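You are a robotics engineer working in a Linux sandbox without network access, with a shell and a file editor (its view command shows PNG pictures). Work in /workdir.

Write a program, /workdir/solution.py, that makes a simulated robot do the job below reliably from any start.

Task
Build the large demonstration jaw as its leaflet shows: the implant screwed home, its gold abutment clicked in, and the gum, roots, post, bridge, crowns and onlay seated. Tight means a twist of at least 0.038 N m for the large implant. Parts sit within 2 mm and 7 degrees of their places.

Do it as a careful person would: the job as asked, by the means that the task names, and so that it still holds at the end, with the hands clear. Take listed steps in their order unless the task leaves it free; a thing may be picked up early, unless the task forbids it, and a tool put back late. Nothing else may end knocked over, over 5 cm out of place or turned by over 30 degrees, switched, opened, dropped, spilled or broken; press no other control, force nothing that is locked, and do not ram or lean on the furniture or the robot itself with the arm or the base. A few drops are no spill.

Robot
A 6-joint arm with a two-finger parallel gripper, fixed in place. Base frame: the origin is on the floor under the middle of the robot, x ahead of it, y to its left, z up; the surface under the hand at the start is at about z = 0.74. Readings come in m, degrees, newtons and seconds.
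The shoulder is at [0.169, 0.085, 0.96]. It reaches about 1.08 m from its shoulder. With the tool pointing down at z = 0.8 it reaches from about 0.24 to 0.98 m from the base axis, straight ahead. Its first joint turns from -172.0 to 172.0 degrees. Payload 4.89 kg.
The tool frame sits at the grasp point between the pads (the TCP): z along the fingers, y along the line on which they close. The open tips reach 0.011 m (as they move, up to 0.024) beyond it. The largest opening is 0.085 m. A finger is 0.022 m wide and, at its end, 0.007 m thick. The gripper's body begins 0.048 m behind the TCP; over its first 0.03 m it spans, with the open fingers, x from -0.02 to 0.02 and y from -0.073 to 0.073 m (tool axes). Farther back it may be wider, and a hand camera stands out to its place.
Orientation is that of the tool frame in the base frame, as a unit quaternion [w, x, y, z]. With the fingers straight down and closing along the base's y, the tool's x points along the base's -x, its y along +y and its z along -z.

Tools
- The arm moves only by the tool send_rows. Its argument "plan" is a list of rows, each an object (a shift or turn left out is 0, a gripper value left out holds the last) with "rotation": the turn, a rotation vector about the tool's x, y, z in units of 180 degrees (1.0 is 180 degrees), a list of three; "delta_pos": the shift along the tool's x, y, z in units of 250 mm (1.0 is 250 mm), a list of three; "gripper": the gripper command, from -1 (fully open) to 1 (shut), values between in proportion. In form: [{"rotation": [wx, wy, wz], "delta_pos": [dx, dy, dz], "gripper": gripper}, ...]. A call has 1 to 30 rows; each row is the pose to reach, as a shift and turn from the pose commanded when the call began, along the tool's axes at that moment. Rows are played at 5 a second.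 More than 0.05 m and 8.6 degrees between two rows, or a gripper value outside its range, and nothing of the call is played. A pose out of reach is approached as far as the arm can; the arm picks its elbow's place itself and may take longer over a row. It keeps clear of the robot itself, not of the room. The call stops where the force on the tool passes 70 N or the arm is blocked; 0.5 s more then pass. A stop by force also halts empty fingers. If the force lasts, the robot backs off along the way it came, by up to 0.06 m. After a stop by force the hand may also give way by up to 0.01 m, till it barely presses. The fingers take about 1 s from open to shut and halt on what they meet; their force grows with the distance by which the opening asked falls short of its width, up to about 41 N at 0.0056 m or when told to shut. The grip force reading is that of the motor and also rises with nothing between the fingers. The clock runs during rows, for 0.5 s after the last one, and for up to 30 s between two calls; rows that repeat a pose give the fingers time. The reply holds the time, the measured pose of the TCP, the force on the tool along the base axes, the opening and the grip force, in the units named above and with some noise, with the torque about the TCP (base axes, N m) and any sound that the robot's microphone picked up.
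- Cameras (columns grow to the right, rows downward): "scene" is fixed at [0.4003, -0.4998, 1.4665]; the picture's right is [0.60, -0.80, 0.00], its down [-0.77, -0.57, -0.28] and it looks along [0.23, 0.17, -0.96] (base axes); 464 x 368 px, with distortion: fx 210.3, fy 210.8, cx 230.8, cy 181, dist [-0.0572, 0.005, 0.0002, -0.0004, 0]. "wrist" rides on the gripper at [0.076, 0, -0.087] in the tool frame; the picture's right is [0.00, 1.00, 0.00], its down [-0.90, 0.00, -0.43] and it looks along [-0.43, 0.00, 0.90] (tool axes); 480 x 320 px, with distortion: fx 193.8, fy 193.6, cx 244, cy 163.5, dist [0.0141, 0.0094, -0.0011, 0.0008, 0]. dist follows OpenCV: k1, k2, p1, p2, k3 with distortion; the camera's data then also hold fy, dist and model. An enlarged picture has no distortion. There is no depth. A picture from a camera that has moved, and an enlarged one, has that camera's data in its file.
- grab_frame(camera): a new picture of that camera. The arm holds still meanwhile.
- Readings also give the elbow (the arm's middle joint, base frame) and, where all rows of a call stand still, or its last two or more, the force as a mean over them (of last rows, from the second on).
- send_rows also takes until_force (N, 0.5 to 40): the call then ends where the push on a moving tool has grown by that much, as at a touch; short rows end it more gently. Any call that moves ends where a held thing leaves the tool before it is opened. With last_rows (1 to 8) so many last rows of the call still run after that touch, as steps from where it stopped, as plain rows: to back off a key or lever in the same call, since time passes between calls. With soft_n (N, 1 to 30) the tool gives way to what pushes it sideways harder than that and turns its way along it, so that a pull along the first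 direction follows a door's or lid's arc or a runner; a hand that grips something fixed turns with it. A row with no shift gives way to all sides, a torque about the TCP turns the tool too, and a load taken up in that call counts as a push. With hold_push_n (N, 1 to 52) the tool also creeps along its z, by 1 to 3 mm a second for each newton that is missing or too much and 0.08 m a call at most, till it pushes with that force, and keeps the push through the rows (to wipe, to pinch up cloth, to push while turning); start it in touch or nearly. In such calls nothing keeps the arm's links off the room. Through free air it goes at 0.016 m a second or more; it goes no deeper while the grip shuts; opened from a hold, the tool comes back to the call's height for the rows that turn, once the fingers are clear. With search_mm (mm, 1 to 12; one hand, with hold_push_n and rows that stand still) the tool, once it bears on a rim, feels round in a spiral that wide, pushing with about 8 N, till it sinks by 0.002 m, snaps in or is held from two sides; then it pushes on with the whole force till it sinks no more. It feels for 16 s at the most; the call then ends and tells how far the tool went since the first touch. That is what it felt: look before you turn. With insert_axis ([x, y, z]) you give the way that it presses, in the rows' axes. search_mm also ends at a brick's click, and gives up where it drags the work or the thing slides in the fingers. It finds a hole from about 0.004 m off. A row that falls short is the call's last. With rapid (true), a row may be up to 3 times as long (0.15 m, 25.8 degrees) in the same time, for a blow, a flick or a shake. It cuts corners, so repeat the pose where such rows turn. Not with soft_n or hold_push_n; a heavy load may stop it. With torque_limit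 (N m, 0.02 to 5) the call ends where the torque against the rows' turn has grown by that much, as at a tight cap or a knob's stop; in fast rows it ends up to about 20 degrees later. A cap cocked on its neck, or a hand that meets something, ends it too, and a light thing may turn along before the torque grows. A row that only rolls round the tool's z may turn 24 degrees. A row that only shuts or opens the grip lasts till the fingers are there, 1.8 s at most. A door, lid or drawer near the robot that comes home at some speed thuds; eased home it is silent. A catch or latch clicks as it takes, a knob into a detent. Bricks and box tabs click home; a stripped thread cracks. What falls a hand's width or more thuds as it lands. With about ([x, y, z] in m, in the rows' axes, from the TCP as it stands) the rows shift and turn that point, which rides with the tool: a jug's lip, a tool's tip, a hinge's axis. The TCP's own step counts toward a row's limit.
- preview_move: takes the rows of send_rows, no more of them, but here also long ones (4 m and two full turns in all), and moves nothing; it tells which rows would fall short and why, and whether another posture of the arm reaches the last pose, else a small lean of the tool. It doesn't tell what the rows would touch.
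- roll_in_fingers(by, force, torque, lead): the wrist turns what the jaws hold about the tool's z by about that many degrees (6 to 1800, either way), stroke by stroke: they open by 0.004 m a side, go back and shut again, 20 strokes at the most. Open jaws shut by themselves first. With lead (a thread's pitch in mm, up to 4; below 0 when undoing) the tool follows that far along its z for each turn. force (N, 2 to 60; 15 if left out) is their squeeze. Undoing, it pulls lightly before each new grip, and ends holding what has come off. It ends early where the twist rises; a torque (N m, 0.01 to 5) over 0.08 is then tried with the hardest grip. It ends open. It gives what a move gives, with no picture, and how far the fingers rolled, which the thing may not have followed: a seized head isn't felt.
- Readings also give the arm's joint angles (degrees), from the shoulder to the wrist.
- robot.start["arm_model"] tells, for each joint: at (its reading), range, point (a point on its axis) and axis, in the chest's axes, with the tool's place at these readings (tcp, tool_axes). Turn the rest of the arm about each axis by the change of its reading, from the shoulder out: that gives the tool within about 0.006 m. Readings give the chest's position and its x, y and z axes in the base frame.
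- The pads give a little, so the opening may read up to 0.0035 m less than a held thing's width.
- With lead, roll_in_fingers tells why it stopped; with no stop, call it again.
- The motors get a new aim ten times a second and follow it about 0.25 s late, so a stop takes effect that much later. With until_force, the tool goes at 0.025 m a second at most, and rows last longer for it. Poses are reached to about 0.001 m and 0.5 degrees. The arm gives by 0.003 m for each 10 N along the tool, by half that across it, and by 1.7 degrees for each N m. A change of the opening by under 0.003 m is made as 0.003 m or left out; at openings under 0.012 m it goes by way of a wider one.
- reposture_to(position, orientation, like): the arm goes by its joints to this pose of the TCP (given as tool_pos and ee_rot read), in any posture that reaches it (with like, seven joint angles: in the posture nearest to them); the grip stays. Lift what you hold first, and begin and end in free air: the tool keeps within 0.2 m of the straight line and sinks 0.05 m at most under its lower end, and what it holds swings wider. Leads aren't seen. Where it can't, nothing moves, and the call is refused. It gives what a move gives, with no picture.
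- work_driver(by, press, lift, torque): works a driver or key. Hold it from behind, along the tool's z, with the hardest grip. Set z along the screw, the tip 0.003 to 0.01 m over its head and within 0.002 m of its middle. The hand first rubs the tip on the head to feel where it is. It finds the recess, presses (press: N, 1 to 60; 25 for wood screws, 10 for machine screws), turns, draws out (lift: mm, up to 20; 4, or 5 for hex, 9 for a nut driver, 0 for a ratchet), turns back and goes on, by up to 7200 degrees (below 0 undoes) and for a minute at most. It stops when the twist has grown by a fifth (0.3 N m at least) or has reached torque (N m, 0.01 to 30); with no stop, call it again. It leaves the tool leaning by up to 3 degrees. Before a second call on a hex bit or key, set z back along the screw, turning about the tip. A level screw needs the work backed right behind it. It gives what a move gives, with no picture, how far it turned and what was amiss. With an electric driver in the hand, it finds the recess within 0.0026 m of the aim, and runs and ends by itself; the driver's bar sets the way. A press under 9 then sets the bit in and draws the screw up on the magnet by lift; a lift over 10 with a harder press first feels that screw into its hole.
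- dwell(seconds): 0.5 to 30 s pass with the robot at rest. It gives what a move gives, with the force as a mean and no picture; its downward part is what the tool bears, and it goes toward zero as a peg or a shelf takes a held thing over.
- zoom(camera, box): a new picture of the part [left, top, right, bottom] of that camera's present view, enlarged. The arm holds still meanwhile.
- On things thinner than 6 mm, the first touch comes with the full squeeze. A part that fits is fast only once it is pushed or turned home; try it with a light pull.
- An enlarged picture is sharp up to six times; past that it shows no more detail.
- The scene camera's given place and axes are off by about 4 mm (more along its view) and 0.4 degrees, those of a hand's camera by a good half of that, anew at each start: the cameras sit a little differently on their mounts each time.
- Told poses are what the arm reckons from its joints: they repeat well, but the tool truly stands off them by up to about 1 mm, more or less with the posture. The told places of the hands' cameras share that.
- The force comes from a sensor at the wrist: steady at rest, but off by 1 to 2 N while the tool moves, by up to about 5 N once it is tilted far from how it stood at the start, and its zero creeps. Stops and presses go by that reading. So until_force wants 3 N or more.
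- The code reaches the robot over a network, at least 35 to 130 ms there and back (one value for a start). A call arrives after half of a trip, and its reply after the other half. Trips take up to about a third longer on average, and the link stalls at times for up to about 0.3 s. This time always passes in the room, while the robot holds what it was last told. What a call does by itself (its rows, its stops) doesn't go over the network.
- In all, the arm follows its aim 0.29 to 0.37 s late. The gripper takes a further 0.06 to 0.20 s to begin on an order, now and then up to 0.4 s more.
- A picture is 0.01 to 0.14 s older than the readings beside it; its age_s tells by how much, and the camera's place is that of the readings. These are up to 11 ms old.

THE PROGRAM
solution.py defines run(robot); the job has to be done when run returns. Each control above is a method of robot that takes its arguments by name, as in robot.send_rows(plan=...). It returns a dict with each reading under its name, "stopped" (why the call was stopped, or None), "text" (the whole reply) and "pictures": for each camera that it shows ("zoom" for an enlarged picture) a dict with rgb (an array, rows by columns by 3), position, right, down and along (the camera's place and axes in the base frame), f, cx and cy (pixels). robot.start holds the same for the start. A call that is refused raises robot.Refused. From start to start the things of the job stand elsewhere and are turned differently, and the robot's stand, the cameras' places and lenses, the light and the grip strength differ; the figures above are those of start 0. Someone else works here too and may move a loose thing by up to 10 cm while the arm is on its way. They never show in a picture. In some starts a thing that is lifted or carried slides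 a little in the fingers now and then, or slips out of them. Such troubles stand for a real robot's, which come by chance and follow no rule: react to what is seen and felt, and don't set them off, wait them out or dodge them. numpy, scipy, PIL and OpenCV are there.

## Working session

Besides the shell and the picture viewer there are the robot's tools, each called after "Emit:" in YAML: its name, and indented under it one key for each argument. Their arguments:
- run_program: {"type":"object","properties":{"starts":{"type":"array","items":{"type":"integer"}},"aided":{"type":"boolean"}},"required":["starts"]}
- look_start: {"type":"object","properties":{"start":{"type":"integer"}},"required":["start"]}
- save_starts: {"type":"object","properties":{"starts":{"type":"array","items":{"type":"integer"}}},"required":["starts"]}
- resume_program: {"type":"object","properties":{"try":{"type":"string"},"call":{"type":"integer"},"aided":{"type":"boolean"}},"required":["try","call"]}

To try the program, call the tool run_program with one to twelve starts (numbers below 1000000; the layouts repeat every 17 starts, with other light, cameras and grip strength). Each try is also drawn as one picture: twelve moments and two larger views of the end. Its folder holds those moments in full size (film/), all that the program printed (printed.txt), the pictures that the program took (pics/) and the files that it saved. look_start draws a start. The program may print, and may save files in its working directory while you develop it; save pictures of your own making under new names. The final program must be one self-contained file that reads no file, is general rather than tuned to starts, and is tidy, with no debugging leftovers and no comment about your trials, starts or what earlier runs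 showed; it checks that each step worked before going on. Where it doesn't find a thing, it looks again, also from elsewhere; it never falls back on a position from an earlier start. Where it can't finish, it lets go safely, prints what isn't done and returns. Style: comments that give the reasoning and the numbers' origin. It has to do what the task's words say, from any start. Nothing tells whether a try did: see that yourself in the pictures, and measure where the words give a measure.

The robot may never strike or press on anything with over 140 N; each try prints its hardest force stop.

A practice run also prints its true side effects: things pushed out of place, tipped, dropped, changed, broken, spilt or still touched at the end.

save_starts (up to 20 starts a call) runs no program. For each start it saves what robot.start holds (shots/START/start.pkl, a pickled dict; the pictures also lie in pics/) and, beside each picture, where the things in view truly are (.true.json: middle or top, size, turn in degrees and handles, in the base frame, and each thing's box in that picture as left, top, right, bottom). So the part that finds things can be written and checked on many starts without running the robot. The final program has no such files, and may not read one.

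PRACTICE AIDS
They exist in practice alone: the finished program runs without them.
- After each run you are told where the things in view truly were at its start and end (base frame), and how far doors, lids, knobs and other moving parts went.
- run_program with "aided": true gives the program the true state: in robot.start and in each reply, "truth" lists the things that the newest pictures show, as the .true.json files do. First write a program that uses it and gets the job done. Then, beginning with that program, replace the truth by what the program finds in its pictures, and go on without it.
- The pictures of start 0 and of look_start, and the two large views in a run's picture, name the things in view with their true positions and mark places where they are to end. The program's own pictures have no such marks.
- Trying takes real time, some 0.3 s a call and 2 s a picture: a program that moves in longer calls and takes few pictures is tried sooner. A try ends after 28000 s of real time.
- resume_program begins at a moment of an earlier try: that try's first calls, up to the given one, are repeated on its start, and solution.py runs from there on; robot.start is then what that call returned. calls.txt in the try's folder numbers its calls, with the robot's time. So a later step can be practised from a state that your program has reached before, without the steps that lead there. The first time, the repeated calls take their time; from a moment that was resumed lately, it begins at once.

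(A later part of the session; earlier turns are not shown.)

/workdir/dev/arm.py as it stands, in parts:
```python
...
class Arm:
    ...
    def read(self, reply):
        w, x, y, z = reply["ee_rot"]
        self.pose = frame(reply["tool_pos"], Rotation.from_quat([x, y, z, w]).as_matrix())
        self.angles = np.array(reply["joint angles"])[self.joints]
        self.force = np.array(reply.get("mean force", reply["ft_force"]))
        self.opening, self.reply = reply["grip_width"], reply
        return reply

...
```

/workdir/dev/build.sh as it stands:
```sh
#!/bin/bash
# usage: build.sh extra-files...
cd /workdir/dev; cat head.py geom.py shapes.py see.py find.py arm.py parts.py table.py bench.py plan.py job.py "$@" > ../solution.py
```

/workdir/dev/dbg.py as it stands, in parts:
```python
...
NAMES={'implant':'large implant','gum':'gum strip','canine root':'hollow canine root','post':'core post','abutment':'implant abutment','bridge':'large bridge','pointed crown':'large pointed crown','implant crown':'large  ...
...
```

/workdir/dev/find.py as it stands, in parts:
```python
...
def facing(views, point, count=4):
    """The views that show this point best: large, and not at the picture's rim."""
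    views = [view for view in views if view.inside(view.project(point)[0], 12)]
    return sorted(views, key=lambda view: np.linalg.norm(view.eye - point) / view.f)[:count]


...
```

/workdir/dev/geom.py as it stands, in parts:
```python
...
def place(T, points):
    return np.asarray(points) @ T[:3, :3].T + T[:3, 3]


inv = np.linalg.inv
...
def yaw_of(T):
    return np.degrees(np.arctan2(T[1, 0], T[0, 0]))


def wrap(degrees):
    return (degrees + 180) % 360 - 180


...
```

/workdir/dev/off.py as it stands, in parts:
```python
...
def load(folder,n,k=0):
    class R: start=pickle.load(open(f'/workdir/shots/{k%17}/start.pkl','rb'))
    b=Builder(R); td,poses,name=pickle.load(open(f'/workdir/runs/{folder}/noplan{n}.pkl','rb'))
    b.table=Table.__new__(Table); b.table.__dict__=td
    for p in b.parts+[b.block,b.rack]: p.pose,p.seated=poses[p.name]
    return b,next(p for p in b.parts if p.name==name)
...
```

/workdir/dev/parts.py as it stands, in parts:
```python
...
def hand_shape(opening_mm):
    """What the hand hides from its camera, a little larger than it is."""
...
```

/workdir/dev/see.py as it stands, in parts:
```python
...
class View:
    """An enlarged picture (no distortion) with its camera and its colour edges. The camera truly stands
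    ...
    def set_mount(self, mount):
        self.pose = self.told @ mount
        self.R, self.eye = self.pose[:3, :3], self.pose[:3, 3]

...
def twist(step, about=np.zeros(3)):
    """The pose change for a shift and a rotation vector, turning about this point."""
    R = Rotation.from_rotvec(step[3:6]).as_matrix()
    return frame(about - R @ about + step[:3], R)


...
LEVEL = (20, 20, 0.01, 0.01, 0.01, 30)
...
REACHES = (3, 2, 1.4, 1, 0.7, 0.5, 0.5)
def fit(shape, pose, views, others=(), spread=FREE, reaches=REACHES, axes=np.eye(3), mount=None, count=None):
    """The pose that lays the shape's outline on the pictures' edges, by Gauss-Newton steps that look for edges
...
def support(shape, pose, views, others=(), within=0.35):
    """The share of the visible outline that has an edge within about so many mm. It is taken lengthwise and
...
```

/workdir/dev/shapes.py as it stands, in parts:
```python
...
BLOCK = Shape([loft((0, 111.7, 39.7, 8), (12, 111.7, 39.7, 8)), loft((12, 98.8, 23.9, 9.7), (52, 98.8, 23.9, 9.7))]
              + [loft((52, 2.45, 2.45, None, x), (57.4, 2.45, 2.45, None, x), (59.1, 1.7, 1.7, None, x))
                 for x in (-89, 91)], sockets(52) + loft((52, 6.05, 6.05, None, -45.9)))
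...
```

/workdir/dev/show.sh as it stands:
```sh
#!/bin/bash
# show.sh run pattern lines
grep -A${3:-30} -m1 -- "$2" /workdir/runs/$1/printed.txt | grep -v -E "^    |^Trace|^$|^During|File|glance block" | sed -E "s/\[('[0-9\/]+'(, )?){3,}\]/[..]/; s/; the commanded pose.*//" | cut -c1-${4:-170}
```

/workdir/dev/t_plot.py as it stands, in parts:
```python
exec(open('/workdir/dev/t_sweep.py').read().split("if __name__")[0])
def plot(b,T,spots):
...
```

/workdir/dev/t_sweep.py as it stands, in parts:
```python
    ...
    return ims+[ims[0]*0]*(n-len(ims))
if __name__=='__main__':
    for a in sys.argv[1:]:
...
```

Emit:
run_program:
  starts: [43,49,54,55,56,57,58,59,61,62,63,66]
  aided: true

```text
start 43: the program ran to its end; ended at 60 s after 50 calls; force stops 0; side effects: none; picture: runs/030_start43/film.png
truly, at the start (base frame, m): demonstration jaw block middle [0.673, -0.387, 0.769], turned -84.0 degrees; gum strip middle [0.793, -0.359, 0.745], turned -89.0 degrees; hollow canine root middle [0.688, -0.068, 0.763], turned 10.0 degrees; premolar root middle [0.749, -0.569, 0.769], turned -50.0 degrees; molar root middle [0.511, -0.337, 0.769], turned 167.0 degrees; drilled molar middle [0.517, -0.137, 0.769], turned 143.0 degrees; molar onlay middle [0.57, -0.539, 0.779], turned -90.0 degrees; large bridge middle [0.663, -0.216, 0.753], turned -159.0 degrees; large pointed crown middle [0.847, -0.507, 0.756], turned -15.0 degrees; large implant crown middle [0.801, -0.539, 0.753], turned 162.0 degrees; large implant middle [0.761, -0.162, 0.747], turned 141.0 degrees; implant abutment middle [0.57, -0.446, 0.779], turned -90.0 degrees; root rack middle [0.57, -0.375, 0.758], turned -90.0 degrees
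truly, at the end (base frame, m): demonstration jaw block middle [0.673, -0.387, 0.769], turned -84.0 degrees; gum strip middle [0.793, -0.359, 0.745], turned -89.0 degrees; premolar root middle [0.749, -0.569, 0.769], turned -50.0 degrees; molar root middle [0.511, -0.337, 0.769], turned 167.0 degrees; drilled molar middle [0.517, -0.137, 0.769], turned 143.0 degrees; molar onlay middle [0.57, -0.539, 0.779], turned -90.0 degrees; large bridge middle [0.663, -0.216, 0.753], turned -159.0 degrees; large pointed crown middle [0.847, -0.507, 0.756], turned -15.0 degrees; large implant crown middle [0.801, -0.539, 0.753], turned 162.0 degrees; large implant middle [0.761, -0.162, 0.747], turned 141.0 degrees; implant abutment middle [0.57, -0.446, 0.779], turned -90.0 degrees; root rack middle [0.57, -0.375, 0.758], turned -90.0 degrees; demonstration jaw leaflet middle [0.99, -0.352, 0.873], turned -94.0 degrees; label feeder middle [0.806, -0.045, 0.777], turned -90.0 degrees; blue mailer right inner wall middle [0.63, 0.013, 0.741], turned to 0.0 degrees (shut 90.0, open 0.0)
truly, parts that move: blue mailer right front ear turns from 90 (shut) to 0 (open) degrees: -0 at the start, -0 to -0 on the way, -0 at the end; blue mailer right wall top turns from 90 (shut) to 0 (open) degrees: 0 at the start, 0 to 0 on the way, 0 at the end; blue mailer right inner wall turns from 90 (shut) to 0 (open) degrees: 0 at the start, 0 to 0 on the way, 0 at the end; blue mailer right outer wall turns from 90 (shut) to 0 (open) degrees: -0 at the start, -0 to -0 on the way, -0 at the end; blue mailer right lid wing turns from 90 (shut) to 0 (open) degrees: 0 at the start, 0 to 0 on the way, 0 at the end; blue mailer right back ear turns from 90 (shut) to 0 (open) degrees: 0 at the start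, 0 to 0 on the way, 0 at the end
0.7394022594996073

start 49: the program ran to its end; ended at 59 s after 49 calls; force stops 0; side effects: none; picture: runs/030_start49/film.png
truly, at the start (base frame, m): demonstration jaw block middle [0.581, -0.514, 0.769], turned -91.0 degrees; gum strip middle [0.694, -0.594, 0.745], turned -102.0 degrees; hollow canine root middle [0.75, -0.427, 0.763], turned -164.0 degrees; premolar root middle [0.512, -0.555, 0.769], turned -161.0 degrees; molar root middle [0.413, -0.529, 0.769], turned -67.0 degrees; drilled molar middle [0.395, -0.637, 0.769], turned 62.0 degrees; core post middle [0.47, -0.408, 0.776], turned -90.0 degrees; molar onlay middle [0.47, -0.689, 0.779], turned -90.0 degrees; large bridge middle [0.457, -0.261, 0.753], turned -36.0 degrees; large pointed crown middle [0.54, -0.71, 0.756], turned 106.0 degrees; large implant crown middle [0.453, -0.744, 0.753], turned -70.0 degrees; large implant middle [0.731, -0.575, 0.753], turned -7.0 degrees; implant abutment middle [0.47, -0.596, 0.779], turned -90.0 degrees; root rack middle [0.47, -0.525, 0.758], turned -90.0 degrees
truly, at the end (base frame, m): demonstration jaw block middle [0.581, -0.514, 0.769], turned -91.0 degrees; gum strip middle [0.694, -0.594, 0.745], turned -102.0 degrees; hollow canine root middle [0.75, -0.427, 0.763], turned -164.0 degrees; premolar root middle [0.512, -0.555, 0.769], turned -161.0 degrees; molar root middle [0.413, -0.529, 0.769], turned -67.0 degrees; drilled molar middle [0.395, -0.637, 0.769], turned 62.0 degrees; core post middle [0.47, -0.408, 0.776], turned -90.0 degrees; molar onlay middle [0.47, -0.689, 0.779], turned -90.0 degrees; large pointed crown middle [0.54, -0.71, 0.756], turned 106.0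 degrees; large implant crown middle [0.453, -0.744, 0.753], turned -70.0 degrees; large implant middle [0.731, -0.575, 0.753], turned -7.0 degrees; implant abutment middle [0.47, -0.596, 0.779], turned -90.0 degrees; root rack middle [0.47, -0.525, 0.758], turned -90.0 degrees; demonstration jaw leaflet middle [0.918, -0.441, 0.873], turned -88.0 degrees; address label middle [0.672, -0.195, 0.815], turned -90.0 degrees; label feeder middle [0.706, -0.195, 0.777], turned -90.0 degrees
truly, parts that move: blue mailer right front ear turns from 90 (shut) to 0 (open) degrees: -0 at the start, -0 to -0 on the way, -0 at the end; blue mailer right outer wall turns from 90 (shut) to 0 (open) degrees: -0 at the start, -0 to -0 on the way, -0 at the end; blue mailer right wall top turns from 90 (shut) to 0 (open) degrees: 0 at the start, 0 to 0 on the way, 0 at the end; blue mailer right inner wall turns from 90 (shut) to 0 (open) degrees: 0 at the start, 0 to 0 on the way, 0 at the end; blue mailer right back ear turns from 90 (shut) to 0 (open) degrees: 0 at the start, 0 to 0 on the way, 0 at the end
0.7396022594996072

start 54: the program ran to its end; ended at 60 s after 49 calls; force stops 0; side effects: none; picture: runs/030_start54/film.png
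truly, at the start (base frame, m): demonstration jaw block middle [0.494, -0.52, 0.769], turned -94.0 degrees; gum strip middle [0.585, -0.525, 0.745], turned -90.0 degrees; hollow canine root middle [0.303, -0.54, 0.763], turned 174.0 degrees; premolar root middle [0.468, -0.702, 0.769], turned 140.0 degrees; molar root middle [0.304, -0.491, 0.769], turned 176.0 degrees; drilled molar middle [0.48, -0.275, 0.769], turned 10.0 degrees; core post middle [0.379, -0.404, 0.776], turned -91.0 degrees; molar onlay middle [0.371, -0.685, 0.779], turned -91.0 degrees; large bridge middle [0.544, -0.341, 0.753], turned 175.0 degrees; large pointed crown middle [0.545, -0.697, 0.756], turned 67.0 degrees; large implant crown middle [0.651, -0.625, 0.753], turned 101.0 degrees; large implant middle [0.299, -0.675, 0.747], turned 67.0 degrees; implant abutment middle [0.374, -0.591, 0.779], turned -91.0 degrees; address label middle [0.572, -0.195, 0.815], turned -90.0 degrees; blue mailer right inner wall middle [0.43, -0.137, 0.741], turned to 0.0 degrees (shut 90.0, open 0.0); label feeder middle [0.606, -0.195, 0.777], turned -90.0 degrees
truly, at the end (base frame, m): demonstration jaw block middle [0.494, -0.52, 0.769], turned -94.0 degrees; gum strip middle [0.585, -0.525, 0.745], turned -90.0 degrees; hollow canine root middle [0.303, -0.54, 0.763], turned 174.0 degrees; premolar root middle [0.468, -0.702, 0.769], turned 140.0 degrees; molar root middle [0.304, -0.491, 0.769], turned 176.0 degrees; drilled molar middle [0.48, -0.275, 0.769], turned 10.0 degrees; core post middle [0.379, -0.404, 0.776], turned -91.0 degrees; molar onlay middle [0.371, -0.685, 0.779], turned -91.0 degrees; large bridge middle [0.544, -0.341, 0.753], turned 175.0 degrees; large pointed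 crown middle [0.545, -0.697, 0.756], turned 67.0 degrees; large implant crown middle [0.651, -0.625, 0.753], turned 101.0 degrees; large implant middle [0.299, -0.675, 0.747], turned 67.0 degrees; implant abutment middle [0.374, -0.591, 0.779], turned -91.0 degrees; root rack middle [0.376, -0.521, 0.758], turned -91.0 degrees; demonstration jaw leaflet middle [0.819, -0.468, 0.873], turned -92.0 degrees; address label middle [0.572, -0.195, 0.815], turned -90.0 degrees
truly, parts that move: blue mailer right inner wall turns from 90 (shut) to 0 (open) degrees: 0 at the start, 0 to 0 on the way, 0 at the end; blue mailer right front ear turns from 90 (shut) to 0 (open) degrees: -0 at the start, -0 to -0 on the way, -0 at the end; blue mailer right outer wall turns from 90 (shut) to 0 (open) degrees: -0 at the start, -0 to -0 on the way, -0 at the end; blue mailer right wall top turns from 90 (shut) to 0 (open) degrees: 0 at the start, 0 to 0 on the way, 0 at the end; blue mailer right back ear turns from 90 (shut) to 0 (open) degrees: 0 at the start, 0 to 0 on the way, 0 at the end
0.7402022594996074

start 55: the program ran to its end; ended at 60 s after 49 calls; force stops 0; side effects: none; picture: runs/030_start55/film.png
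truly, at the start (base frame, m): demonstration jaw block middle [0.597, -0.449, 0.769], turned -92.0 degrees; gum strip middle [0.685, -0.475, 0.745], turned -90.0 degrees; hollow canine root middle [0.416, -0.665, 0.763], turned 166.0 degrees; premolar root middle [0.516, -0.501, 0.769], turned -154.0 degrees; molar root middle [0.478, -0.249, 0.769], turned -123.0 degrees; drilled molar middle [0.705, -0.293, 0.769], turned 179.0 degrees; core post middle [0.47, -0.358, 0.776], turned -90.0 degrees; molar onlay middle [0.47, -0.639, 0.779], turned -90.0 degrees; large bridge middle [0.58, -0.273, 0.753], turned 177.0 degrees; large pointed crown middle [0.748, -0.498, 0.756], turned 60.0 degrees; large implant crown middle [0.403, -0.564, 0.753], turned -81.0 degrees; large implant middle [0.551, -0.201, 0.747], turned 115.0 degrees; address label middle [0.672, -0.145, 0.815], turned -90.0 degrees; label feeder middle [0.706, -0.145, 0.777], turned -90.0 degrees; blue mailer right inner wall middle [0.53, -0.087, 0.741], turned to 0.0 degrees (shut 90.0, open 0.0); blue mailer right wall top middle [0.53, -0.055, 0.741], turned to 0.0 degrees (shut 90.0, open 0.0)
truly, at the end (base frame, m): demonstration jaw block middle [0.597, -0.449, 0.769], turned -92.0 degrees; gum strip middle [0.685, -0.475, 0.745], turned -90.0 degrees; hollow canine root middle [0.416, -0.665, 0.763], turned 166.0 degrees; premolar root middle [0.516, -0.501, 0.769], turned -154.0 degrees; molar root middle [0.478, -0.249, 0.769], turned -123.0 degrees; drilled molar middle [0.705, -0.293, 0.769], turned 179.0 degrees; core post middle [0.47, -0.358, 0.776], turned -90.0 degrees; molar onlay middle [0.47, -0.639, 0.779], turned -90.0 degrees; large bridge middle [0.58, -0.273, 0.753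], turned 177.0 degrees; large pointed crown middle [0.748, -0.498, 0.756], turned 60.0 degrees; large implant crown middle [0.403, -0.564, 0.753], turned -81.0 degrees; implant abutment middle [0.47, -0.546, 0.779], turned -90.0 degrees; root rack middle [0.47, -0.475, 0.758], turned -90.0 degrees; demonstration jaw leaflet middle [0.907, -0.421, 0.873], turned -95.0 degrees; address label middle [0.672, -0.145, 0.815], turned -90.0 degrees; label feeder middle [0.706, -0.145, 0.777], turned -90.0 degrees
truly, parts that move: blue mailer right inner wall turns from 90 (shut) to 0 (open) degrees: 0 at the start, 0 to 0 on the way, 0 at the end; blue mailer right wall top turns from 90 (shut) to 0 (open) degrees: 0 at the start, 0 to 0 on the way, 0 at the end; blue mailer right front ear turns from 90 (shut) to 0 (open) degrees: -0 at the start, -0 to -0 on the way, -0 at the end; blue mailer right outer wall turns from 90 (shut) to 0 (open) degrees: -0 at the start, -0 to -0 on the way, -0 at the end; blue mailer right back ear turns from 90 (shut) to 0 (open) degrees: 0 at the start, 0 to 0 on the way, 0 at the end; blue mailer right lid wing turns from 90 (shut) to 0 (open) degrees: 0 at the start, 0 to 0 on the way, 0 at the end
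0.7403022594996072

start 56: the program ran to its end; ended at 58 s after 50 calls; force stops 0; side effects: none; picture: runs/030_start56/film.png
truly, at the start (base frame, m): demonstration jaw block middle [0.588, -0.41, 0.769], turned -95.0 degrees; gum strip middle [0.685, -0.425, 0.745], turned -90.0 degrees; hollow canine root middle [0.514, -0.438, 0.763], turned -88.0 degrees; premolar root middle [0.406, -0.212, 0.769], turned 175.0 degrees; molar root middle [0.454, -0.157, 0.769], turned 90.0 degrees; drilled molar middle [0.734, -0.506, 0.769], turned 126.0 degrees; core post middle [0.47, -0.308, 0.776], turned -90.0 degrees; molar onlay middle [0.47, -0.589, 0.779], turned -90.0 degrees; large bridge middle [0.694, -0.227, 0.753], turned -140.0 degrees; large pointed crown middle [0.624, -0.62, 0.756], turned -160.0 degrees; large implant crown middle [0.41, -0.581, 0.753], turned 171.0 degrees; large implant middle [0.385, -0.302, 0.747], turned -179.0 degrees; implant abutment middle [0.47, -0.496, 0.779], turned -90.0 degrees; address label middle [0.672, -0.095, 0.815], turned -90.0 degrees; blue mailer right inner wall middle [0.53, -0.037, 0.741], turned to 0.0 degrees (shut 90.0, open 0.0); blue mailer right wall top middle [0.53, -0.005, 0.741], turned to 0.0 degrees (shut 90.0, open 0.0)
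truly, at the end (base frame, m): demonstration jaw block middle [0.588, -0.41, 0.769], turned -95.0 degrees; gum strip middle [0.685, -0.425, 0.745], turned -90.0 degrees; hollow canine root middle [0.514, -0.438, 0.763], turned -88.0 degrees; premolar root middle [0.406, -0.212, 0.769], turned 175.0 degrees; molar root middle [0.454, -0.157, 0.769], turned 90.0 degrees; drilled molar middle [0.734, -0.506, 0.769], turned 126.0 degrees; core post middle [0.47, -0.308, 0.776], turned -90.0 degrees; molar onlay middle [0.47, -0.589, 0.779], turned -90.0 degrees; large bridge middle [0.694, -0.227, 0.753], turned -140.0 degrees; large pointed crown middle [0.624, -0.62, 0.756], turned -160.0 degrees; large implant crown middle [0.41, -0.581, 0.753], turned 171.0 degrees; large implant middle [0.385, -0.302, 0.747], turned -179.0 degrees; implant abutment middle [0.47, -0.496, 0.779], turned -90.0 degrees; root rack middle [0.47, -0.425, 0.758], turned -90.0 degrees; address label middle [0.672, -0.095, 0.815], turned -90.0 degrees; demonstration jaw leaflet middle [0.927, -0.348, 0.873], turned -101.0 degrees
truly, parts that move: blue mailer right inner wall turns from 90 (shut) to 0 (open) degrees: 0 at the start, 0 to 0 on the way, 0 at the end; blue mailer right wall top turns from 90 (shut) to 0 (open) degrees: 0 at the start, 0 to 0 on the way, 0 at the end; blue mailer right outer wall turns from 90 (shut) to 0 (open) degrees: -0 at the start, -0 to -0 on the way, -0 at the end; blue mailer right front ear turns from 90 (shut) to 0 (open) degrees: -0 at the start, -0 to -0 on the way, -0 at the end; blue mailer right back ear turns from 90 (shut) to 0 (open) degrees: 0 at the start, 0 to 0 on the way, 0 at the end
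0.7399022594996072

start 57: the program ran to its end; ended at 58 s after 50 calls; force stops 0; side effects: none; picture: runs/030_start57/film.png
truly, at the start (base frame, m): demonstration jaw block middle [0.63, -0.479, 0.769], turned -96.0 degrees; gum strip middle [0.735, -0.475, 0.745], turned -90.0 degrees; hollow canine root middle [0.574, -0.296, 0.763], turned 84.0 degrees; premolar root middle [0.752, -0.586, 0.769], turned -3.0 degrees; molar root middle [0.74, -0.337, 0.769], turned 19.0 degrees; drilled molar middle [0.635, -0.232, 0.769], turned 155.0 degrees; core post middle [0.51, -0.35, 0.776], turned -90.0 degrees; molar onlay middle [0.512, -0.632, 0.779], turned -90.0 degrees; large bridge middle [0.499, -0.18, 0.753], turned -89.0 degrees; large pointed crown middle [0.831, -0.502, 0.756], turned -120.0 degrees; large implant crown middle [0.796, -0.611, 0.753], turned 90.0 degrees; large implant middle [0.428, -0.339, 0.746], turned -148.0 degrees; blue mailer right front ear middle [0.493, -0.016, 0.741], turned to -0.0 degrees (shut 90.0, open 0.0); blue mailer right outer wall middle [0.58, -0.023, 0.741], turned to -0.0 degrees (shut 90.0, open 0.0); blue mailer right wall top middle [0.58, -0.055, 0.741], turned to 0.0 degrees (shut 90.0, open 0.0); blue mailer right inner wall middle [0.58, -0.087, 0.741], turned to 0.0 degrees (shut 90.0, open 0.0)
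truly, at the end (base frame, m): demonstration jaw block middle [0.63, -0.479, 0.769], turned -96.0 degrees; gum strip middle [0.735, -0.475, 0.745], turned -90.0 degrees; premolar root middle [0.752, -0.586, 0.769], turned -3.0 degrees; molar root middle [0.74, -0.337, 0.769], turned 19.0 degrees; drilled molar middle [0.635, -0.232, 0.769], turned 155.0 degrees; core post middle [0.51, -0.35, 0.776], turned -90.0 degrees; molar onlay middle [0.512, -0.632, 0.779], turned -90.0 degrees; large bridge middle [0.499, -0.18, 0.753], turned -89.0 degrees; large pointed crown middle [0.831, -0.502, 0.756], turned -120.0 degrees; large implant crown middle [0.796, -0.611, 0.753], turned 90.0 degrees; large implant middle [0.428, -0.339, 0.746], turned -148.0 degrees; implant abutment middle [0.511, -0.538, 0.779], turned -90.0 degrees; root rack middle [0.511, -0.467, 0.758], turned -90.0 degrees; demonstration jaw leaflet middle [0.975, -0.468, 0.873], turned -94.0 degrees; address label middle [0.722, -0.145, 0.815], turned -90.0 degrees; label feeder middle [0.756, -0.145, 0.777], turned -90.0 degrees
truly, parts that move: blue mailer right front ear turns from 90 (shut) to 0 (open) degrees: -0 at the start, -0 to -0 on the way, -0 at the end; blue mailer right outer wall turns from 90 (shut) to 0 (open) degrees: -0 at the start, -0 to -0 on the way, -0 at the end; blue mailer right wall top turns from 90 (shut) to 0 (open) degrees: 0 at the start, 0 to 0 on the way, 0 at the end; blue mailer right inner wall turns from 90 (shut) to 0 (open) degrees: 0 at the start, 0 to 0 on the way, 0 at the end; blue mailer right back ear turns from 90 (shut) to 0 (open) degrees: 0 at the start, 0 to 0 on the way, 0 at the end; blue mailer right lid wing turns from 90 (shut) to 0 (open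) degrees: 0 at the start, 0 to 0 on the way, 0 at the end
0.7398022594996072

start 58: the program ran to its end; ended at 58 s after 49 calls; force stops 0; side effects: none; picture: runs/030_start58/film.png
truly, at the start (base frame, m): demonstration jaw block middle [0.575, -0.44, 0.769], turned -88.0 degrees; gum strip middle [0.69, -0.418, 0.745], turned -89.0 degrees; hollow canine root middle [0.771, -0.42, 0.763], turned 166.0 degrees; premolar root middle [0.416, -0.486, 0.769], turned 53.0 degrees; molar root middle [0.415, -0.204, 0.769], turned -129.0 degrees; drilled molar middle [0.492, -0.186, 0.769], turned -152.0 degrees; core post middle [0.486, -0.363, 0.776], turned -91.0 degrees; molar onlay middle [0.481, -0.645, 0.779], turned -91.0 degrees; large bridge middle [0.587, -0.226, 0.753], turned 132.0 degrees; large pointed crown middle [0.757, -0.596, 0.756], turned 67.0 degrees; large implant crown middle [0.415, -0.667, 0.753], turned -161.0 degrees; large implant middle [0.695, -0.555, 0.747], turned 71.0 degrees; implant abutment middle [0.483, -0.551, 0.779], turned -91.0 degrees; address label middle [0.672, -0.145, 0.815], turned -90.0 degrees; label feeder middle [0.706, -0.145, 0.777], turned -90.0 degrees; blue mailer right back ear middle [0.617, -0.016, 0.741], turned to 0.0 degrees (shut 90.0, open 0.0)
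truly, at the end (base frame, m): demonstration jaw block middle [0.575, -0.44, 0.769], turned -88.0 degrees; gum strip middle [0.69, -0.418, 0.745], turned -89.0 degrees; hollow canine root middle [0.771, -0.42, 0.763], turned 166.0 degrees; premolar root middle [0.416, -0.486, 0.769], turned 53.0 degrees; molar root middle [0.415, -0.204, 0.769], turned -129.0 degrees; drilled molar middle [0.492, -0.186, 0.769], turned -152.0 degrees; core post middle [0.486, -0.363, 0.776], turned -91.0 degrees; molar onlay middle [0.481, -0.645, 0.779], turned -91.0 degrees; large bridge middle [0.587, -0.226, 0.753], turned 132.0 degrees; large pointed crown middle [0.757, -0.596, 0.756], turned 67.0 degrees; large implant crown middle [0.415, -0.667, 0.753], turned -161.0 degrees; large implant middle [0.695, -0.555, 0.747], turned 71.0 degrees; implant abutment middle [0.483, -0.551, 0.779], turned -91.0 degrees; root rack middle [0.484, -0.48, 0.758], turned -91.0 degrees; address label middle [0.672, -0.145, 0.815], turned -90.0 degrees; label feeder middle [0.706, -0.145, 0.777], turned -90.0 degrees
truly, parts that move: blue mailer right back ear turns from 90 (shut) to 0 (open) degrees: 0 at the start, 0 to 0 on the way, 0 at the end; blue mailer right front ear turns from 90 (shut) to 0 (open) degrees: -0 at the start, -0 to -0 on the way, -0 at the end; blue mailer right outer wall turns from 90 (shut) to 0 (open) degrees: -0 at the start, -0 to -0 on the way, -0 at the end; blue mailer front wall turns from 90 (shut) to 0 (open) degrees: 0 at the start, 0 to 0 on the way, 0 at the end; blue mailer right inner wall turns from 90 (shut) to 0 (open) degrees: 0 at the start, 0 to 0 on the way, 0 at the end; blue mailer right wall top turns from 90 (shut) to 0 (open) degrees: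 0 at the start, 0 to 0 on the way, 0 at the end; blue mailer right lid wing turns from 90 (shut) to 0 (open) degrees: 0 at the start, 0 to 0 on the way, 0 at the end
0.7396022594996072

start 59: the program ran to its end; ended at 61 s after 49 calls; force stops 0; side effects: none; picture: runs/030_start59/film.png
truly, at the start (base frame, m): demonstration jaw block middle [0.692, -0.504, 0.769], turned -88.0 degrees; gum strip middle [0.785, -0.475, 0.745], turned -90.0 degrees; hollow canine root middle [0.615, -0.425, 0.763], turned -117.0 degrees; premolar root middle [0.501, -0.359, 0.769], turned 138.0 degrees; molar root middle [0.767, -0.341, 0.769], turned 177.0 degrees; drilled molar middle [0.678, -0.341, 0.769], turned -163.0 degrees; core post middle [0.57, -0.358, 0.776], turned -90.0 degrees; molar onlay middle [0.569, -0.64, 0.779], turned -90.0 degrees; large bridge middle [0.546, -0.192, 0.753], turned -162.0 degrees; large pointed crown middle [0.508, -0.519, 0.756], turned -79.0 degrees; large implant crown middle [0.773, -0.644, 0.753], turned 95.0 degrees; large implant middle [0.849, -0.459, 0.747], turned 136.0 degrees; implant abutment middle [0.57, -0.546, 0.779], turned -90.0 degrees; address label middle [0.772, -0.145, 0.815], turned -90.0 degrees; blue mailer right inner wall middle [0.63, -0.087, 0.741], turned to 0.0 degrees (shut 90.0, open 0.0); blue mailer right wall top middle [0.63, -0.055, 0.741], turned to 0.0 degrees (shut 90.0, open 0.0)
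truly, at the end (base frame, m): demonstration jaw block middle [0.692, -0.504, 0.769], turned -88.0 degrees; gum strip middle [0.785, -0.475, 0.745], turned -90.0 degrees; hollow canine root middle [0.615, -0.425, 0.763], turned -117.0 degrees; premolar root middle [0.501, -0.359, 0.769], turned 138.0 degrees; molar root middle [0.767, -0.341, 0.769], turned 177.0 degrees; drilled molar middle [0.678, -0.341, 0.769], turned -163.0 degrees; molar onlay middle [0.569, -0.64, 0.779], turned -90.0 degrees; large bridge middle [0.546, -0.192, 0.753], turned -162.0 degrees; large pointed crown middle [0.508, -0.519, 0.756], turned -79.0 degrees; large implant crown middle [0.773, -0.644, 0.753], turned 95.0 degrees; large implant middle [0.849, -0.459, 0.747], turned 136.0 degrees; implant abutment middle [0.57, -0.546, 0.779], turned -90.0 degrees; root rack middle [0.57, -0.475, 0.758], turned -90.0 degrees; demonstration jaw leaflet middle [1.024, -0.401, 0.873], turned -82.0 degrees; address label middle [0.772, -0.145, 0.815], turned -90.0 degrees; label feeder middle [0.806, -0.145, 0.777], turned -90.0 degrees
truly, parts that move: blue mailer right inner wall turns from 90 (shut) to 0 (open) degrees: 0 at the start, 0 to 0 on the way, 0 at the end; blue mailer right wall top turns from 90 (shut) to 0 (open) degrees: 0 at the start, 0 to 0 on the way, 0 at the end; blue mailer right front ear turns from 90 (shut) to 0 (open) degrees: -0 at the start, -0 to -0 on the way, -0 at the end; blue mailer right back ear turns from 90 (shut) to 0 (open) degrees: 0 at the start, 0 to 0 on the way, 0 at the end; blue mailer right lid wing turns from 90 (shut) to 0 (open) degrees: 0 at the start, 0 to 0 on the way, 0 at the end
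0.7398022594996072

start 61: the program ran to its end; ended at 62 s after 50 calls; force stops 0; side effects: none; picture: runs/030_start61/film.png
truly, at the start (base frame, m): demonstration jaw block middle [0.609, -0.464, 0.769], turned -88.0 degrees; gum strip middle [0.714, -0.502, 0.745], turned -84.0 degrees; hollow canine root middle [0.609, -0.319, 0.763], turned -25.0 degrees; premolar root middle [0.636, -0.627, 0.769], turned -73.0 degrees; molar root middle [0.8, -0.445, 0.769], turned -11.0 degrees; drilled molar middle [0.442, -0.357, 0.769], turned 60.0 degrees; core post middle [0.51, -0.385, 0.776], turned -89.0 degrees; molar onlay middle [0.514, -0.666, 0.779], turned -89.0 degrees; large bridge middle [0.574, -0.215, 0.753], turned 44.0 degrees; large pointed crown middle [0.58, -0.64, 0.756], turned 135.0 degrees; large implant crown middle [0.713, -0.659, 0.753], turned -9.0 degrees; large implant middle [0.446, -0.6, 0.747], turned 131.0 degrees; implant abutment middle [0.513, -0.573, 0.779], turned -89.0 degrees; blue mailer right inner wall middle [0.58, -0.087, 0.741], turned to 0.0 degrees (shut 90.0, open 0.0); blue mailer right wall top middle [0.58, -0.055, 0.741], turned to 0.0 degrees (shut 90.0, open 0.0); blue mailer right front ear middle [0.493, -0.016, 0.741], turned to -0.0 degrees (shut 90.0, open 0.0)
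truly, at the end (base frame, m): demonstration jaw block middle [0.609, -0.464, 0.769], turned -88.0 degrees; gum strip middle [0.714, -0.502, 0.745], turned -84.0 degrees; hollow canine root middle [0.609, -0.319, 0.763], turned -25.0 degrees; premolar root middle [0.636, -0.627, 0.769], turned -73.0 degrees; molar root middle [0.8, -0.445, 0.769], turned -11.0 degrees; drilled molar middle [0.442, -0.357, 0.769], turned 60.0 degrees; core post middle [0.51, -0.385, 0.776], turned -89.0 degrees; molar onlay middle [0.514, -0.666, 0.779], turned -89.0 degrees; large bridge middle [0.574, -0.215, 0.753], turned 44.0 degrees; large pointed crown middle [0.58, -0.64, 0.756], turned 135.0 degrees; large implant crown middle [0.713, -0.659, 0.753], turned -9.0 degrees; large implant middle [0.446, -0.6, 0.747], turned 131.0 degrees; implant abutment middle [0.513, -0.573, 0.779], turned -89.0 degrees; root rack middle [0.512, -0.502, 0.758], turned -89.0 degrees; demonstration jaw leaflet middle [0.977, -0.425, 0.873], turned -77.0 degrees; label feeder middle [0.756, -0.145, 0.777], turned -90.0 degrees
truly, parts that move: blue mailer right inner wall turns from 90 (shut) to 0 (open) degrees: 0 at the start, 0 to 0 on the way, 0 at the end; blue mailer right wall top turns from 90 (shut) to 0 (open) degrees: 0 at the start, 0 to 0 on the way, 0 at the end; blue mailer right front ear turns from 90 (shut) to 0 (open) degrees: -0 at the start, -0 to -0 on the way, -0 at the end; blue mailer right outer wall turns from 90 (shut) to 0 (open) degrees: -0 at the start, -0 to -0 on the way, -0 at the end; blue mailer right back ear turns from 90 (shut) to 0 (open) degrees: 0 at the start, 0 to 0 on the way, 0 at the end; blue mailer right lid wing turns from 90 (shut) to 0 (open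) degrees: 0 at the start, 0 to 0 on the way, 0 at the end
0.7397022594996072

start 62: the program ran to its end; ended at 61 s after 49 calls; force stops 0; side effects: none; picture: runs/030_start62/film.png
truly, at the start (base frame, m): demonstration jaw block middle [0.597, -0.416, 0.769], turned -91.0 degrees; gum strip middle [0.697, -0.395, 0.745], turned -87.0 degrees; hollow canine root middle [0.734, -0.421, 0.751], turned 167.0 degrees; premolar root middle [0.413, -0.481, 0.769], turned -177.0 degrees; molar root middle [0.598, -0.192, 0.769], turned 91.0 degrees; drilled molar middle [0.594, -0.244, 0.769], turned 57.0 degrees; molar onlay middle [0.512, -0.514, 0.779], turned -90.0 degrees; large bridge middle [0.668, -0.209, 0.753], turned -84.0 degrees; large pointed crown middle [0.764, -0.437, 0.756], turned 134.0 degrees; large implant crown middle [0.425, -0.307, 0.753], turned 30.0 degrees; large implant middle [0.445, -0.538, 0.747], turned -161.0 degrees; implant abutment middle [0.511, -0.42, 0.779], turned -90.0 degrees; root rack middle [0.511, -0.35, 0.758], turned -90.0 degrees
truly, at the end (base frame, m): demonstration jaw block middle [0.597, -0.416, 0.769], turned -91.0 degrees; gum strip middle [0.697, -0.395, 0.745], turned -87.0 degrees; hollow canine root middle [0.734, -0.421, 0.751], turned 167.0 degrees; premolar root middle [0.413, -0.481, 0.769], turned -177.0 degrees; molar root middle [0.598, -0.192, 0.769], turned 91.0 degrees; drilled molar middle [0.594, -0.244, 0.769], turned 57.0 degrees; molar onlay middle [0.512, -0.514, 0.779], turned -90.0 degrees; large pointed crown middle [0.764, -0.437, 0.756], turned 134.0 degrees; large implant crown middle [0.425, -0.307, 0.753], turned 30.0 degrees; large implant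 middle [0.445, -0.538, 0.747], turned -161.0 degrees; implant abutment middle [0.511, -0.42, 0.779], turned -90.0 degrees; root rack middle [0.511, -0.35, 0.758], turned -90.0 degrees; demonstration jaw leaflet middle [0.914, -0.352, 0.873], turned -95.0 degrees; address label middle [0.672, -0.045, 0.815], turned -90.0 degrees; label feeder middle [0.706, -0.045, 0.777], turned -90.0 degrees
truly, parts that move: blue mailer right inner wall turns from 90 (shut) to 0 (open) degrees: 0 at the start, 0 to 0 on the way, 0 at the end; blue mailer right wall top turns from 90 (shut) to 0 (open) degrees: 0 at the start, 0 to 0 on the way, 0 at the end; blue mailer right front ear turns from 90 (shut) to 0 (open) degrees: -0 at the start, -0 to -0 on the way, -0 at the end; blue mailer right back ear turns from 90 (shut) to 0 (open) degrees: 0 at the start, 0 to 0 on the way, 0 at the end; blue mailer right lid wing turns from 90 (shut) to 0 (open) degrees: 0 at the start, 0 to 0 on the way, 0 at the end
0.7402022594996074

start 63: the program ran to its end; ended at 58 s after 49 calls; force stops 0; side effects: none; picture: runs/030_start63/film.png
truly, at the start (base frame, m): demonstration jaw block middle [0.518, -0.554, 0.769], turned -97.0 degrees; gum strip middle [0.633, -0.57, 0.745], turned -87.0 degrees; hollow canine root middle [0.469, -0.767, 0.763], turned -174.0 degrees; premolar root middle [0.372, -0.628, 0.769], turned -168.0 degrees; molar root middle [0.357, -0.71, 0.769], turned -2.0 degrees; drilled molar middle [0.42, -0.598, 0.774], turned -90.0 degrees; core post middle [0.42, -0.458, 0.776], turned -90.0 degrees; molar onlay middle [0.42, -0.739, 0.779], turned -90.0 degrees; large bridge middle [0.617, -0.382, 0.753], turned -33.0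 degrees; large pointed crown middle [0.346, -0.479, 0.756], turned 99.0 degrees; large implant crown middle [0.356, -0.79, 0.753], turned 21.0 degrees; large implant middle [0.664, -0.753, 0.747], turned 35.0 degrees; implant abutment middle [0.42, -0.646, 0.779], turned -90.0 degrees; address label middle [0.622, -0.245, 0.815], turned -90.0 degrees; blue mailer right inner wall middle [0.48, -0.187, 0.741], turned to 0.0 degrees (shut 90.0, open 0.0); blue mailer right wall top middle [0.48, -0.155, 0.741], turned to 0.0 degrees (shut 90.0, open 0.0)
truly, at the end (base frame, m): demonstration jaw block middle [0.518, -0.554, 0.769], turned -97.0 degrees; gum strip middle [0.633, -0.57, 0.745], turned -87.0 degrees; hollow canine root middle [0.469, -0.767, 0.763], turned -174.0 degrees; premolar root middle [0.372, -0.628, 0.769], turned -168.0 degrees; molar root middle [0.357, -0.71, 0.769], turned -2.0 degrees; drilled molar middle [0.42, -0.598, 0.774], turned -90.0 degrees; core post middle [0.42, -0.458, 0.776], turned -90.0 degrees; molar onlay middle [0.42, -0.739, 0.779], turned -90.0 degrees; large bridge middle [0.617, -0.382, 0.753], turned -33.0 degrees; large pointed crown middle [0.346, -0.479, 0.756], turned 99.0 degrees; large implant crown middle [0.356, -0.79, 0.753], turned 21.0 degrees; large implant middle [0.664, -0.753, 0.747], turned 35.0 degrees; implant abutment middle [0.42, -0.646, 0.779], turned -90.0 degrees; root rack middle [0.42, -0.575, 0.758], turned -90.0 degrees; demonstration jaw leaflet middle [0.824, -0.553, 0.873], turned -92.0 degrees; address label middle [0.622, -0.245, 0.815], turned -90.0 degrees
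truly, parts that move: blue mailer right inner wall turns from 90 (shut) to 0 (open) degrees: 0 at the start, 0 to 0 on the way, 0 at the end; blue mailer right wall top turns from 90 (shut) to 0 (open) degrees: 0 at the start, 0 to 0 on the way, 0 at the end; blue mailer right outer wall turns from 90 (shut) to 0 (open) degrees: -0 at the start, -0 to -0 on the way, -0 at the end; blue mailer right front ear turns from 90 (shut) to 0 (open) degrees: -0 at the start, -0 to -0 on the way, -0 at the end; blue mailer right lid wing turns from 90 (shut) to 0 (open) degrees: 0 at the start, 0 to 0 on the way, 0 at the end
0.7391022594996073

start 66: the program ran to its end; ended at 56 s after 49 calls; force stops 0; side effects: none; picture: runs/030_start66/film.png
truly, at the start (base frame, m): demonstration jaw block middle [0.581, -0.514, 0.769], turned -91.0 degrees; gum strip middle [0.694, -0.594, 0.745], turned -102.0 degrees; hollow canine root middle [0.75, -0.427, 0.763], turned -164.0 degrees; premolar root middle [0.512, -0.555, 0.769], turned -161.0 degrees; molar root middle [0.413, -0.529, 0.769], turned -67.0 degrees; drilled molar middle [0.395, -0.637, 0.769], turned 62.0 degrees; core post middle [0.47, -0.408, 0.776], turned -90.0 degrees; molar onlay middle [0.47, -0.689, 0.779], turned -90.0 degrees; large bridge middle [0.457, -0.261, 0.753], turned -36.0 degrees; large pointed crown middle [0.54, -0.71, 0.756], turned 106.0 degrees; large implant crown middle [0.453, -0.744, 0.753], turned -70.0 degrees; large implant middle [0.731, -0.575, 0.753], turned -7.0 degrees; implant abutment middle [0.47, -0.596, 0.779], turned -90.0 degrees; blue mailer right front ear middle [0.443, -0.066, 0.741], turned to -0.0 degrees (shut 90.0, open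 0.0); blue mailer right inner wall middle [0.53, -0.137, 0.741], turned to 0.0 degrees (shut 90.0, open 0.0); blue mailer right wall top middle [0.53, -0.105, 0.741], turned to 0.0 degrees (shut 90.0, open 0.0)
truly, at the end (base frame, m): demonstration jaw block middle [0.581, -0.514, 0.769], turned -91.0 degrees; gum strip middle [0.694, -0.594, 0.745], turned -102.0 degrees; hollow canine root middle [0.75, -0.427, 0.763], turned -164.0 degrees; premolar root middle [0.512, -0.555, 0.769], turned -161.0 degrees; molar root middle [0.413, -0.529, 0.769], turned -67.0 degrees; drilled molar middle [0.395, -0.637, 0.769], turned 62.0 degrees; core post middle [0.47, -0.408, 0.776], turned -90.0 degrees; molar onlay middle [0.47, -0.689, 0.779], turned -90.0 degrees; large pointed crown middle [0.54, -0.71, 0.756], turned 106.0 degrees; large implant crown middle [0.453, -0.744, 0.753], turned -70.0 degrees; large implant middle [0.731, -0.575, 0.753], turned -7.0 degrees; implant abutment middle [0.47, -0.596, 0.779], turned -90.0 degrees; root rack middle [0.47, -0.525, 0.758], turned -90.0 degrees; demonstration jaw leaflet middle [0.918, -0.441, 0.873], turned -88.0 degrees; address label middle [0.672, -0.195, 0.815], turned -90.0 degrees; label feeder middle [0.706, -0.195, 0.777], turned -90.0 degrees
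truly, parts that move: blue mailer right front ear turns from 90 (shut) to 0 (open) degrees: -0 at the start, -0 to -0 on the way, -0 at the end; blue mailer right inner wall turns from 90 (shut) to 0 (open) degrees: 0 at the start, 0 to 0 on the way, 0 at the end; blue mailer right wall top turns from 90 (shut) to 0 (open) degrees: 0 at the start, 0 to 0 on the way, 0 at the end; blue mailer right outer wall turns from 90 (shut) to 0 (open) degrees: -0 at the start, -0 to -0 on the way, -0 at the end; blue mailer right back ear turns from 90 (shut) to 0 (open) degrees: 0 at the start, 0 to 0 on the way, 0 at the end; blue mailer right lid wing turns from 90 (shut) to 0 (open) degrees: 0 at the start, 0 to 0 on the way, 0 at the end
0.7405022594996071
```

```bash
cd /workdir/dev; ./build.sh; export OMP_NUM_THREADS=1 OPENBLAS_NUM_THREADS=1; cat > t_cal.py <<'EOF'
exec(open('/workdir/dev/t_sweep.py').read().split("if __name__")[0])
def rv(T): return np.degrees(Rotation.from_matrix(T[:3,:3]).as_rotvec())
def unpack(vs): return [View({'rgb':cv2.imdecode(png,1),'f':f,'cx':c[0],'cy':c[1]},told,np.eye(4),[(hand_shape(85),tool)]) for png,told,f,c,tool in vs]
def cal(k):
    V,C,B,level,T0,T1=pickle.load(open(f'/workdir/runs/030_start{k}/cal.pkl','rb')); return unpack(V),unpack(C),B,level,T1
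def rep(tag,B,m,W,T):
    for v in W: v.set_mount(m)
    t=T[NAMES['block']]; print('  ',tag,(m[:3,3]*1000).round(1),rv(m),'z %.1f'%(B[2,3]*1000),((B[:2,3]-t['centre'][:2])*1000).round(1),'%.0f'%wrap(yaw_of(B)-t['yaw']),[int(100*support(BLOCK,B,[v])) for v in W],flush=True)
ALL=(43,49,54,55,56,57,58,59,61,62,63,66)
if __name__=='__main__':
  for k in sys.argv[1:]:
    V,C,B,level,T=cal(k); W=facing(V,place(B,BLOCK.middle))+C; print(k); rep('first',B,np.eye(4),W,T)
    pose=fit(BLOCK,B,W,(),(10,10,8,.01,.01,10),(6,4,3),count=300)
    P,m=fit(BLOCK,pose,W,(),LEVEL,(6,4)+REACHES,mount=np.eye(4),count=300); rep('1    ',P,m,W,T)
    P[2,3]=level; P,m=fit(BLOCK,P,W,(),LEVEL,(6,4)+REACHES,mount=np.eye(4),count=300); rep('2    ',P,m,W,T)
    for i in range(3): P,m=fit(BLOCK,P,W,(),LEVEL,(6,4)+REACHES,mount=m,count=300)
    rep('more ',P,m,W,T)
EOF
python3 t_cal.py 43 49 54 55 56 57 > /tmp/o1 & python3 t_cal.py 58 59 61 62 63 66 > /tmp/o2; wait; head -10 /tmp/o1; cat /tmp/o1 /tmp/o2 | tail -50 | grep -v -E "first|  1  "
```

```text
43
   first [0. 0. 0.] [0. 0. 0.] z 733.4 [3.6 0.8] -1 [49, 30, 68, 6, 22, 15, 8]
   1     [ 0.1 -4.1 -2. ] [ 0.13  0.12 -0.43] z 733.5 [-0.4  0.2] -0 [63, 61, 70, 72, 70, 64, 73]
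   2     [ 0.5 -3.1 -7.6] [-0.32 -0.07 -0.05] z 739.4 [-0.4  0.3] -1 [46, 27, 70, 69, 63, 60, 75]
   more  [ 0.2 -1.8 -7.3] [ 0.07  0.07 -0.39] z 739.4 [-0.4  0.2] -0 [68, 65, 72, 72, 71, 64, 75]
49
   first [0. 0. 0.] [0. 0. 0.] z 739.2 [-4.9  0.3] 0 [40, 45, 7, 15, 9, 9]
   1     [-1.  -0.9  0.8] [-0.41  0.17  0.37] z 739.6 [-3.3  2.6] -0 [46, 65, 18, 60, 58, 26]
   2     [-1.5 -0.4  1. ] [-0.38  0.18  0.35] z 739.6 [-2.8  2.1] -0 [50, 65, 18, 59, 59, 28]
   more  [-3.8  2.3  2.3] [-0.21  0.18  0.21] z 739.6 [-0.4 -0.3] 0 [58, 66, 64, 61, 60, 61]
54
   2     [-0.7 -0.3 -4.7] [0.35 0.13 0.1 ] z 740.2 [ 0.7 -0.2] 0 [67, 64, 68, 70, 68, 66, 69]
   more  [-0.7 -0.3 -4.7] [0.35 0.13 0.1 ] z 740.2 [ 0.7 -0.2] 0 [67, 64, 69, 70, 68, 65, 69]
55
   2     [ 1.8  0.6 -0.2] [-0.33 -0.03  0.08] z 740.3 [0.3 0.1] 0 [59, 60, 66, 68, 60, 54, 71]
   more  [ 1.8  0.6 -0.2] [-0.33 -0.03  0.08] z 740.3 [0.3 0.1] 0 [59, 60, 66, 68, 60, 53, 72]
56
   2     [ 1.7  2.4 -1.4] [-0.17  0.01  0.21] z 739.9 [ 0.3 -0.5] 0 [71, 67, 70, 71, 71, 56, 72]
   more  [ 1.7  2.4 -1.4] [-0.17  0.01  0.21] z 739.9 [ 0.2 -0.5] 0 [71, 67, 70, 71, 71, 56, 72]
57
   2     [-2.8  0.1 -1.4] [-0.18  0.3  -0.08] z 739.8 [-0.3  0.2] -0 [73, 71, 72, 76, 72, 77, 66, 84]
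   more  [-2.8  0.1 -1.4] [-0.18  0.3  -0.08] z 739.8 [-0.3  0.2] -0 [73, 71, 72, 76, 72, 77, 66, 84]
58
   2     [ 1.6 -2.5  3. ] [-0.03 -0.02  0.03] z 739.6 [-0.4 -0. ] -0 [66, 68, 67, 70, 73, 67, 64, 73]
   more  [ 1.6 -2.5  3. ] [-0.03 -0.02  0.03] z 739.6 [-0.4 -0. ] -0 [66, 68, 67, 70, 73, 67, 64, 73]
59
   2     [-2.4 -0.7 -1.9] [-0.23  0.11  0.1 ] z 739.8 [-0.6  1. ] 0 [70, 67, 60, 70, 75, 74, 66, 74]
   more  [-2.4 -0.7 -1.9] [-0.23  0.11  0.1 ] z 739.8 [-0.6  1. ] 0 [70, 67, 60, 70, 75, 74, 66, 73]
61
   2     [ 1.9 -0.5 -1.2] [-0.08  0.    0.06] z 739.7 [-0.2  0.2] 0 [64, 58, 66, 68, 65, 51, 66]
   more  [ 1.9 -0.5 -1.2] [-0.08  0.    0.06] z 739.7 [-0.2  0.2] 0 [64, 58, 66, 68, 65, 51, 66]
62
   2     [-1.4  0.3 -2.1] [-0.1   0.28 -0.23] z 740.2 [-0.9 -0. ] -0 [60, 67, 66, 71, 60, 69, 75]
   more  [-1.4  0.3 -2.1] [-0.1   0.28 -0.23] z 740.2 [-0.9 -0. ] -0 [60, 67, 66, 71, 60, 69, 75]
63
   2     [0.4 2.3 5.4] [-0.2   0.12 -0.05] z 739.1 [-1.   0.4] -0 [61, 72, 67, 66, 64, 68]
   more  [0.4 2.3 5.5] [-0.2   0.12 -0.04] z 739.1 [-0.9  0.4] -0 [61, 72, 69, 66, 63, 68]
66
   2     [ 2.  -0.5  1.3] [-0.01  0.31 -0.06] z 740.5 [-0.4  0.2] 0 [67, 61, 67, 62, 64, 58, 69]
   more  [ 2.  -0.5  1.3] [-0.01  0.31 -0.06] z 740.5 [-0.4  0.2] 0 [67, 61, 67, 62, 64, 58, 69]
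```

```bash
cd /workdir/dev; export OMP_NUM_THREADS=1 OPENBLAS_NUM_THREADS=1; cat > /tmp/v.py <<'EOF'
exec(open('/workdir/dev/t_cal.py').read().split("if __name__")[0])
rng=np.random.default_rng(1)
for k in sys.argv[1:]:
    V,C,B,level,T=cal(k); W=[v for v in V if any(v in facing(V,place(B,[x,0,.03]),4) for x in (-.07,0,.07))]+C
    P,m=B.copy(),np.eye(4); P[2,3]=level
    for i in range(5): P,m=fit(BLOCK,P,W,(),LEVEL,(8,6,4)+REACHES,mount=m,count=300)
    true=[v.told@m for v in W]; res=[]
    for trial in range(5):
        e=twist(np.r_[rng.normal(size=3)*[.0035,.0035,.006],np.radians(rng.normal(size=3)*.35)])
        for v,t in zip(W,true): v.told=t@inv(e); v.set_mount(np.eye(4))
        S=W[:-len(C)]; Q=fit(BLOCK,P,S,(),(10,10,8,.01,.01,5),(6,4)+REACHES); Q=fit(BLOCK,Q,W,(),(10,10,8,.01,.01,10),(6,4,3),count=300); n=np.eye(4); hist=[]
        for i in range(6):
            Q,n=fit(BLOCK,Q,W,(),LEVEL,(8,8,6,6,4,4,3,2,1.4,1),mount=n,count=200)
            hist.append(int(100*min(support(BLOCK,Q,[v]) for v in W)))
        res.append('%s%s'%((e[:3,3]*1000).round().astype(int),hist))
    print(k,len(W),*res,flush=True)
EOF
time (python3 /tmp/v.py 43 49 54 55 56 57 > /tmp/o1 & python3 /tmp/v.py 58 59 61 62 63 66 > /tmp/o2; wait); cat /tmp/o1 /tmp/o2 | sed 's/, / /g'
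```

```text
Traceback (most recent call last):
Traceback (most recent call last):
  File "/tmp/v.py", line 1, in <module>
    exec(open('/workdir/dev/t_cal.py').read().split("if __name__")[0])
    ~~~~^^^^^^^^^^^^^^^^^^^^^^^^^^^^^^^^^^^^^^^^^^^^^^^^^^^^^^^^^^^^^^
  File "<string>", line 1
    exec(open('/workdir/dev/t_sweep.py').read().split("
                                                      ^
SyntaxError: unterminated string literal (detected at line 1)
  File "/tmp/v.py", line 1, in <module>
    exec(open('/workdir/dev/t_cal.py').read().split("if __name__")[0])
    ~~~~^^^^^^^^^^^^^^^^^^^^^^^^^^^^^^^^^^^^^^^^^^^^^^^^^^^^^^^^^^^^^^
  File "<string>", line 1
    exec(open('/workdir/dev/t_sweep.py').read().split("
                                                      ^
SyntaxError: unterminated string literal (detected at line 1)

real	0m0.030s
user	0m0.043s
sys	0m0.017s
```

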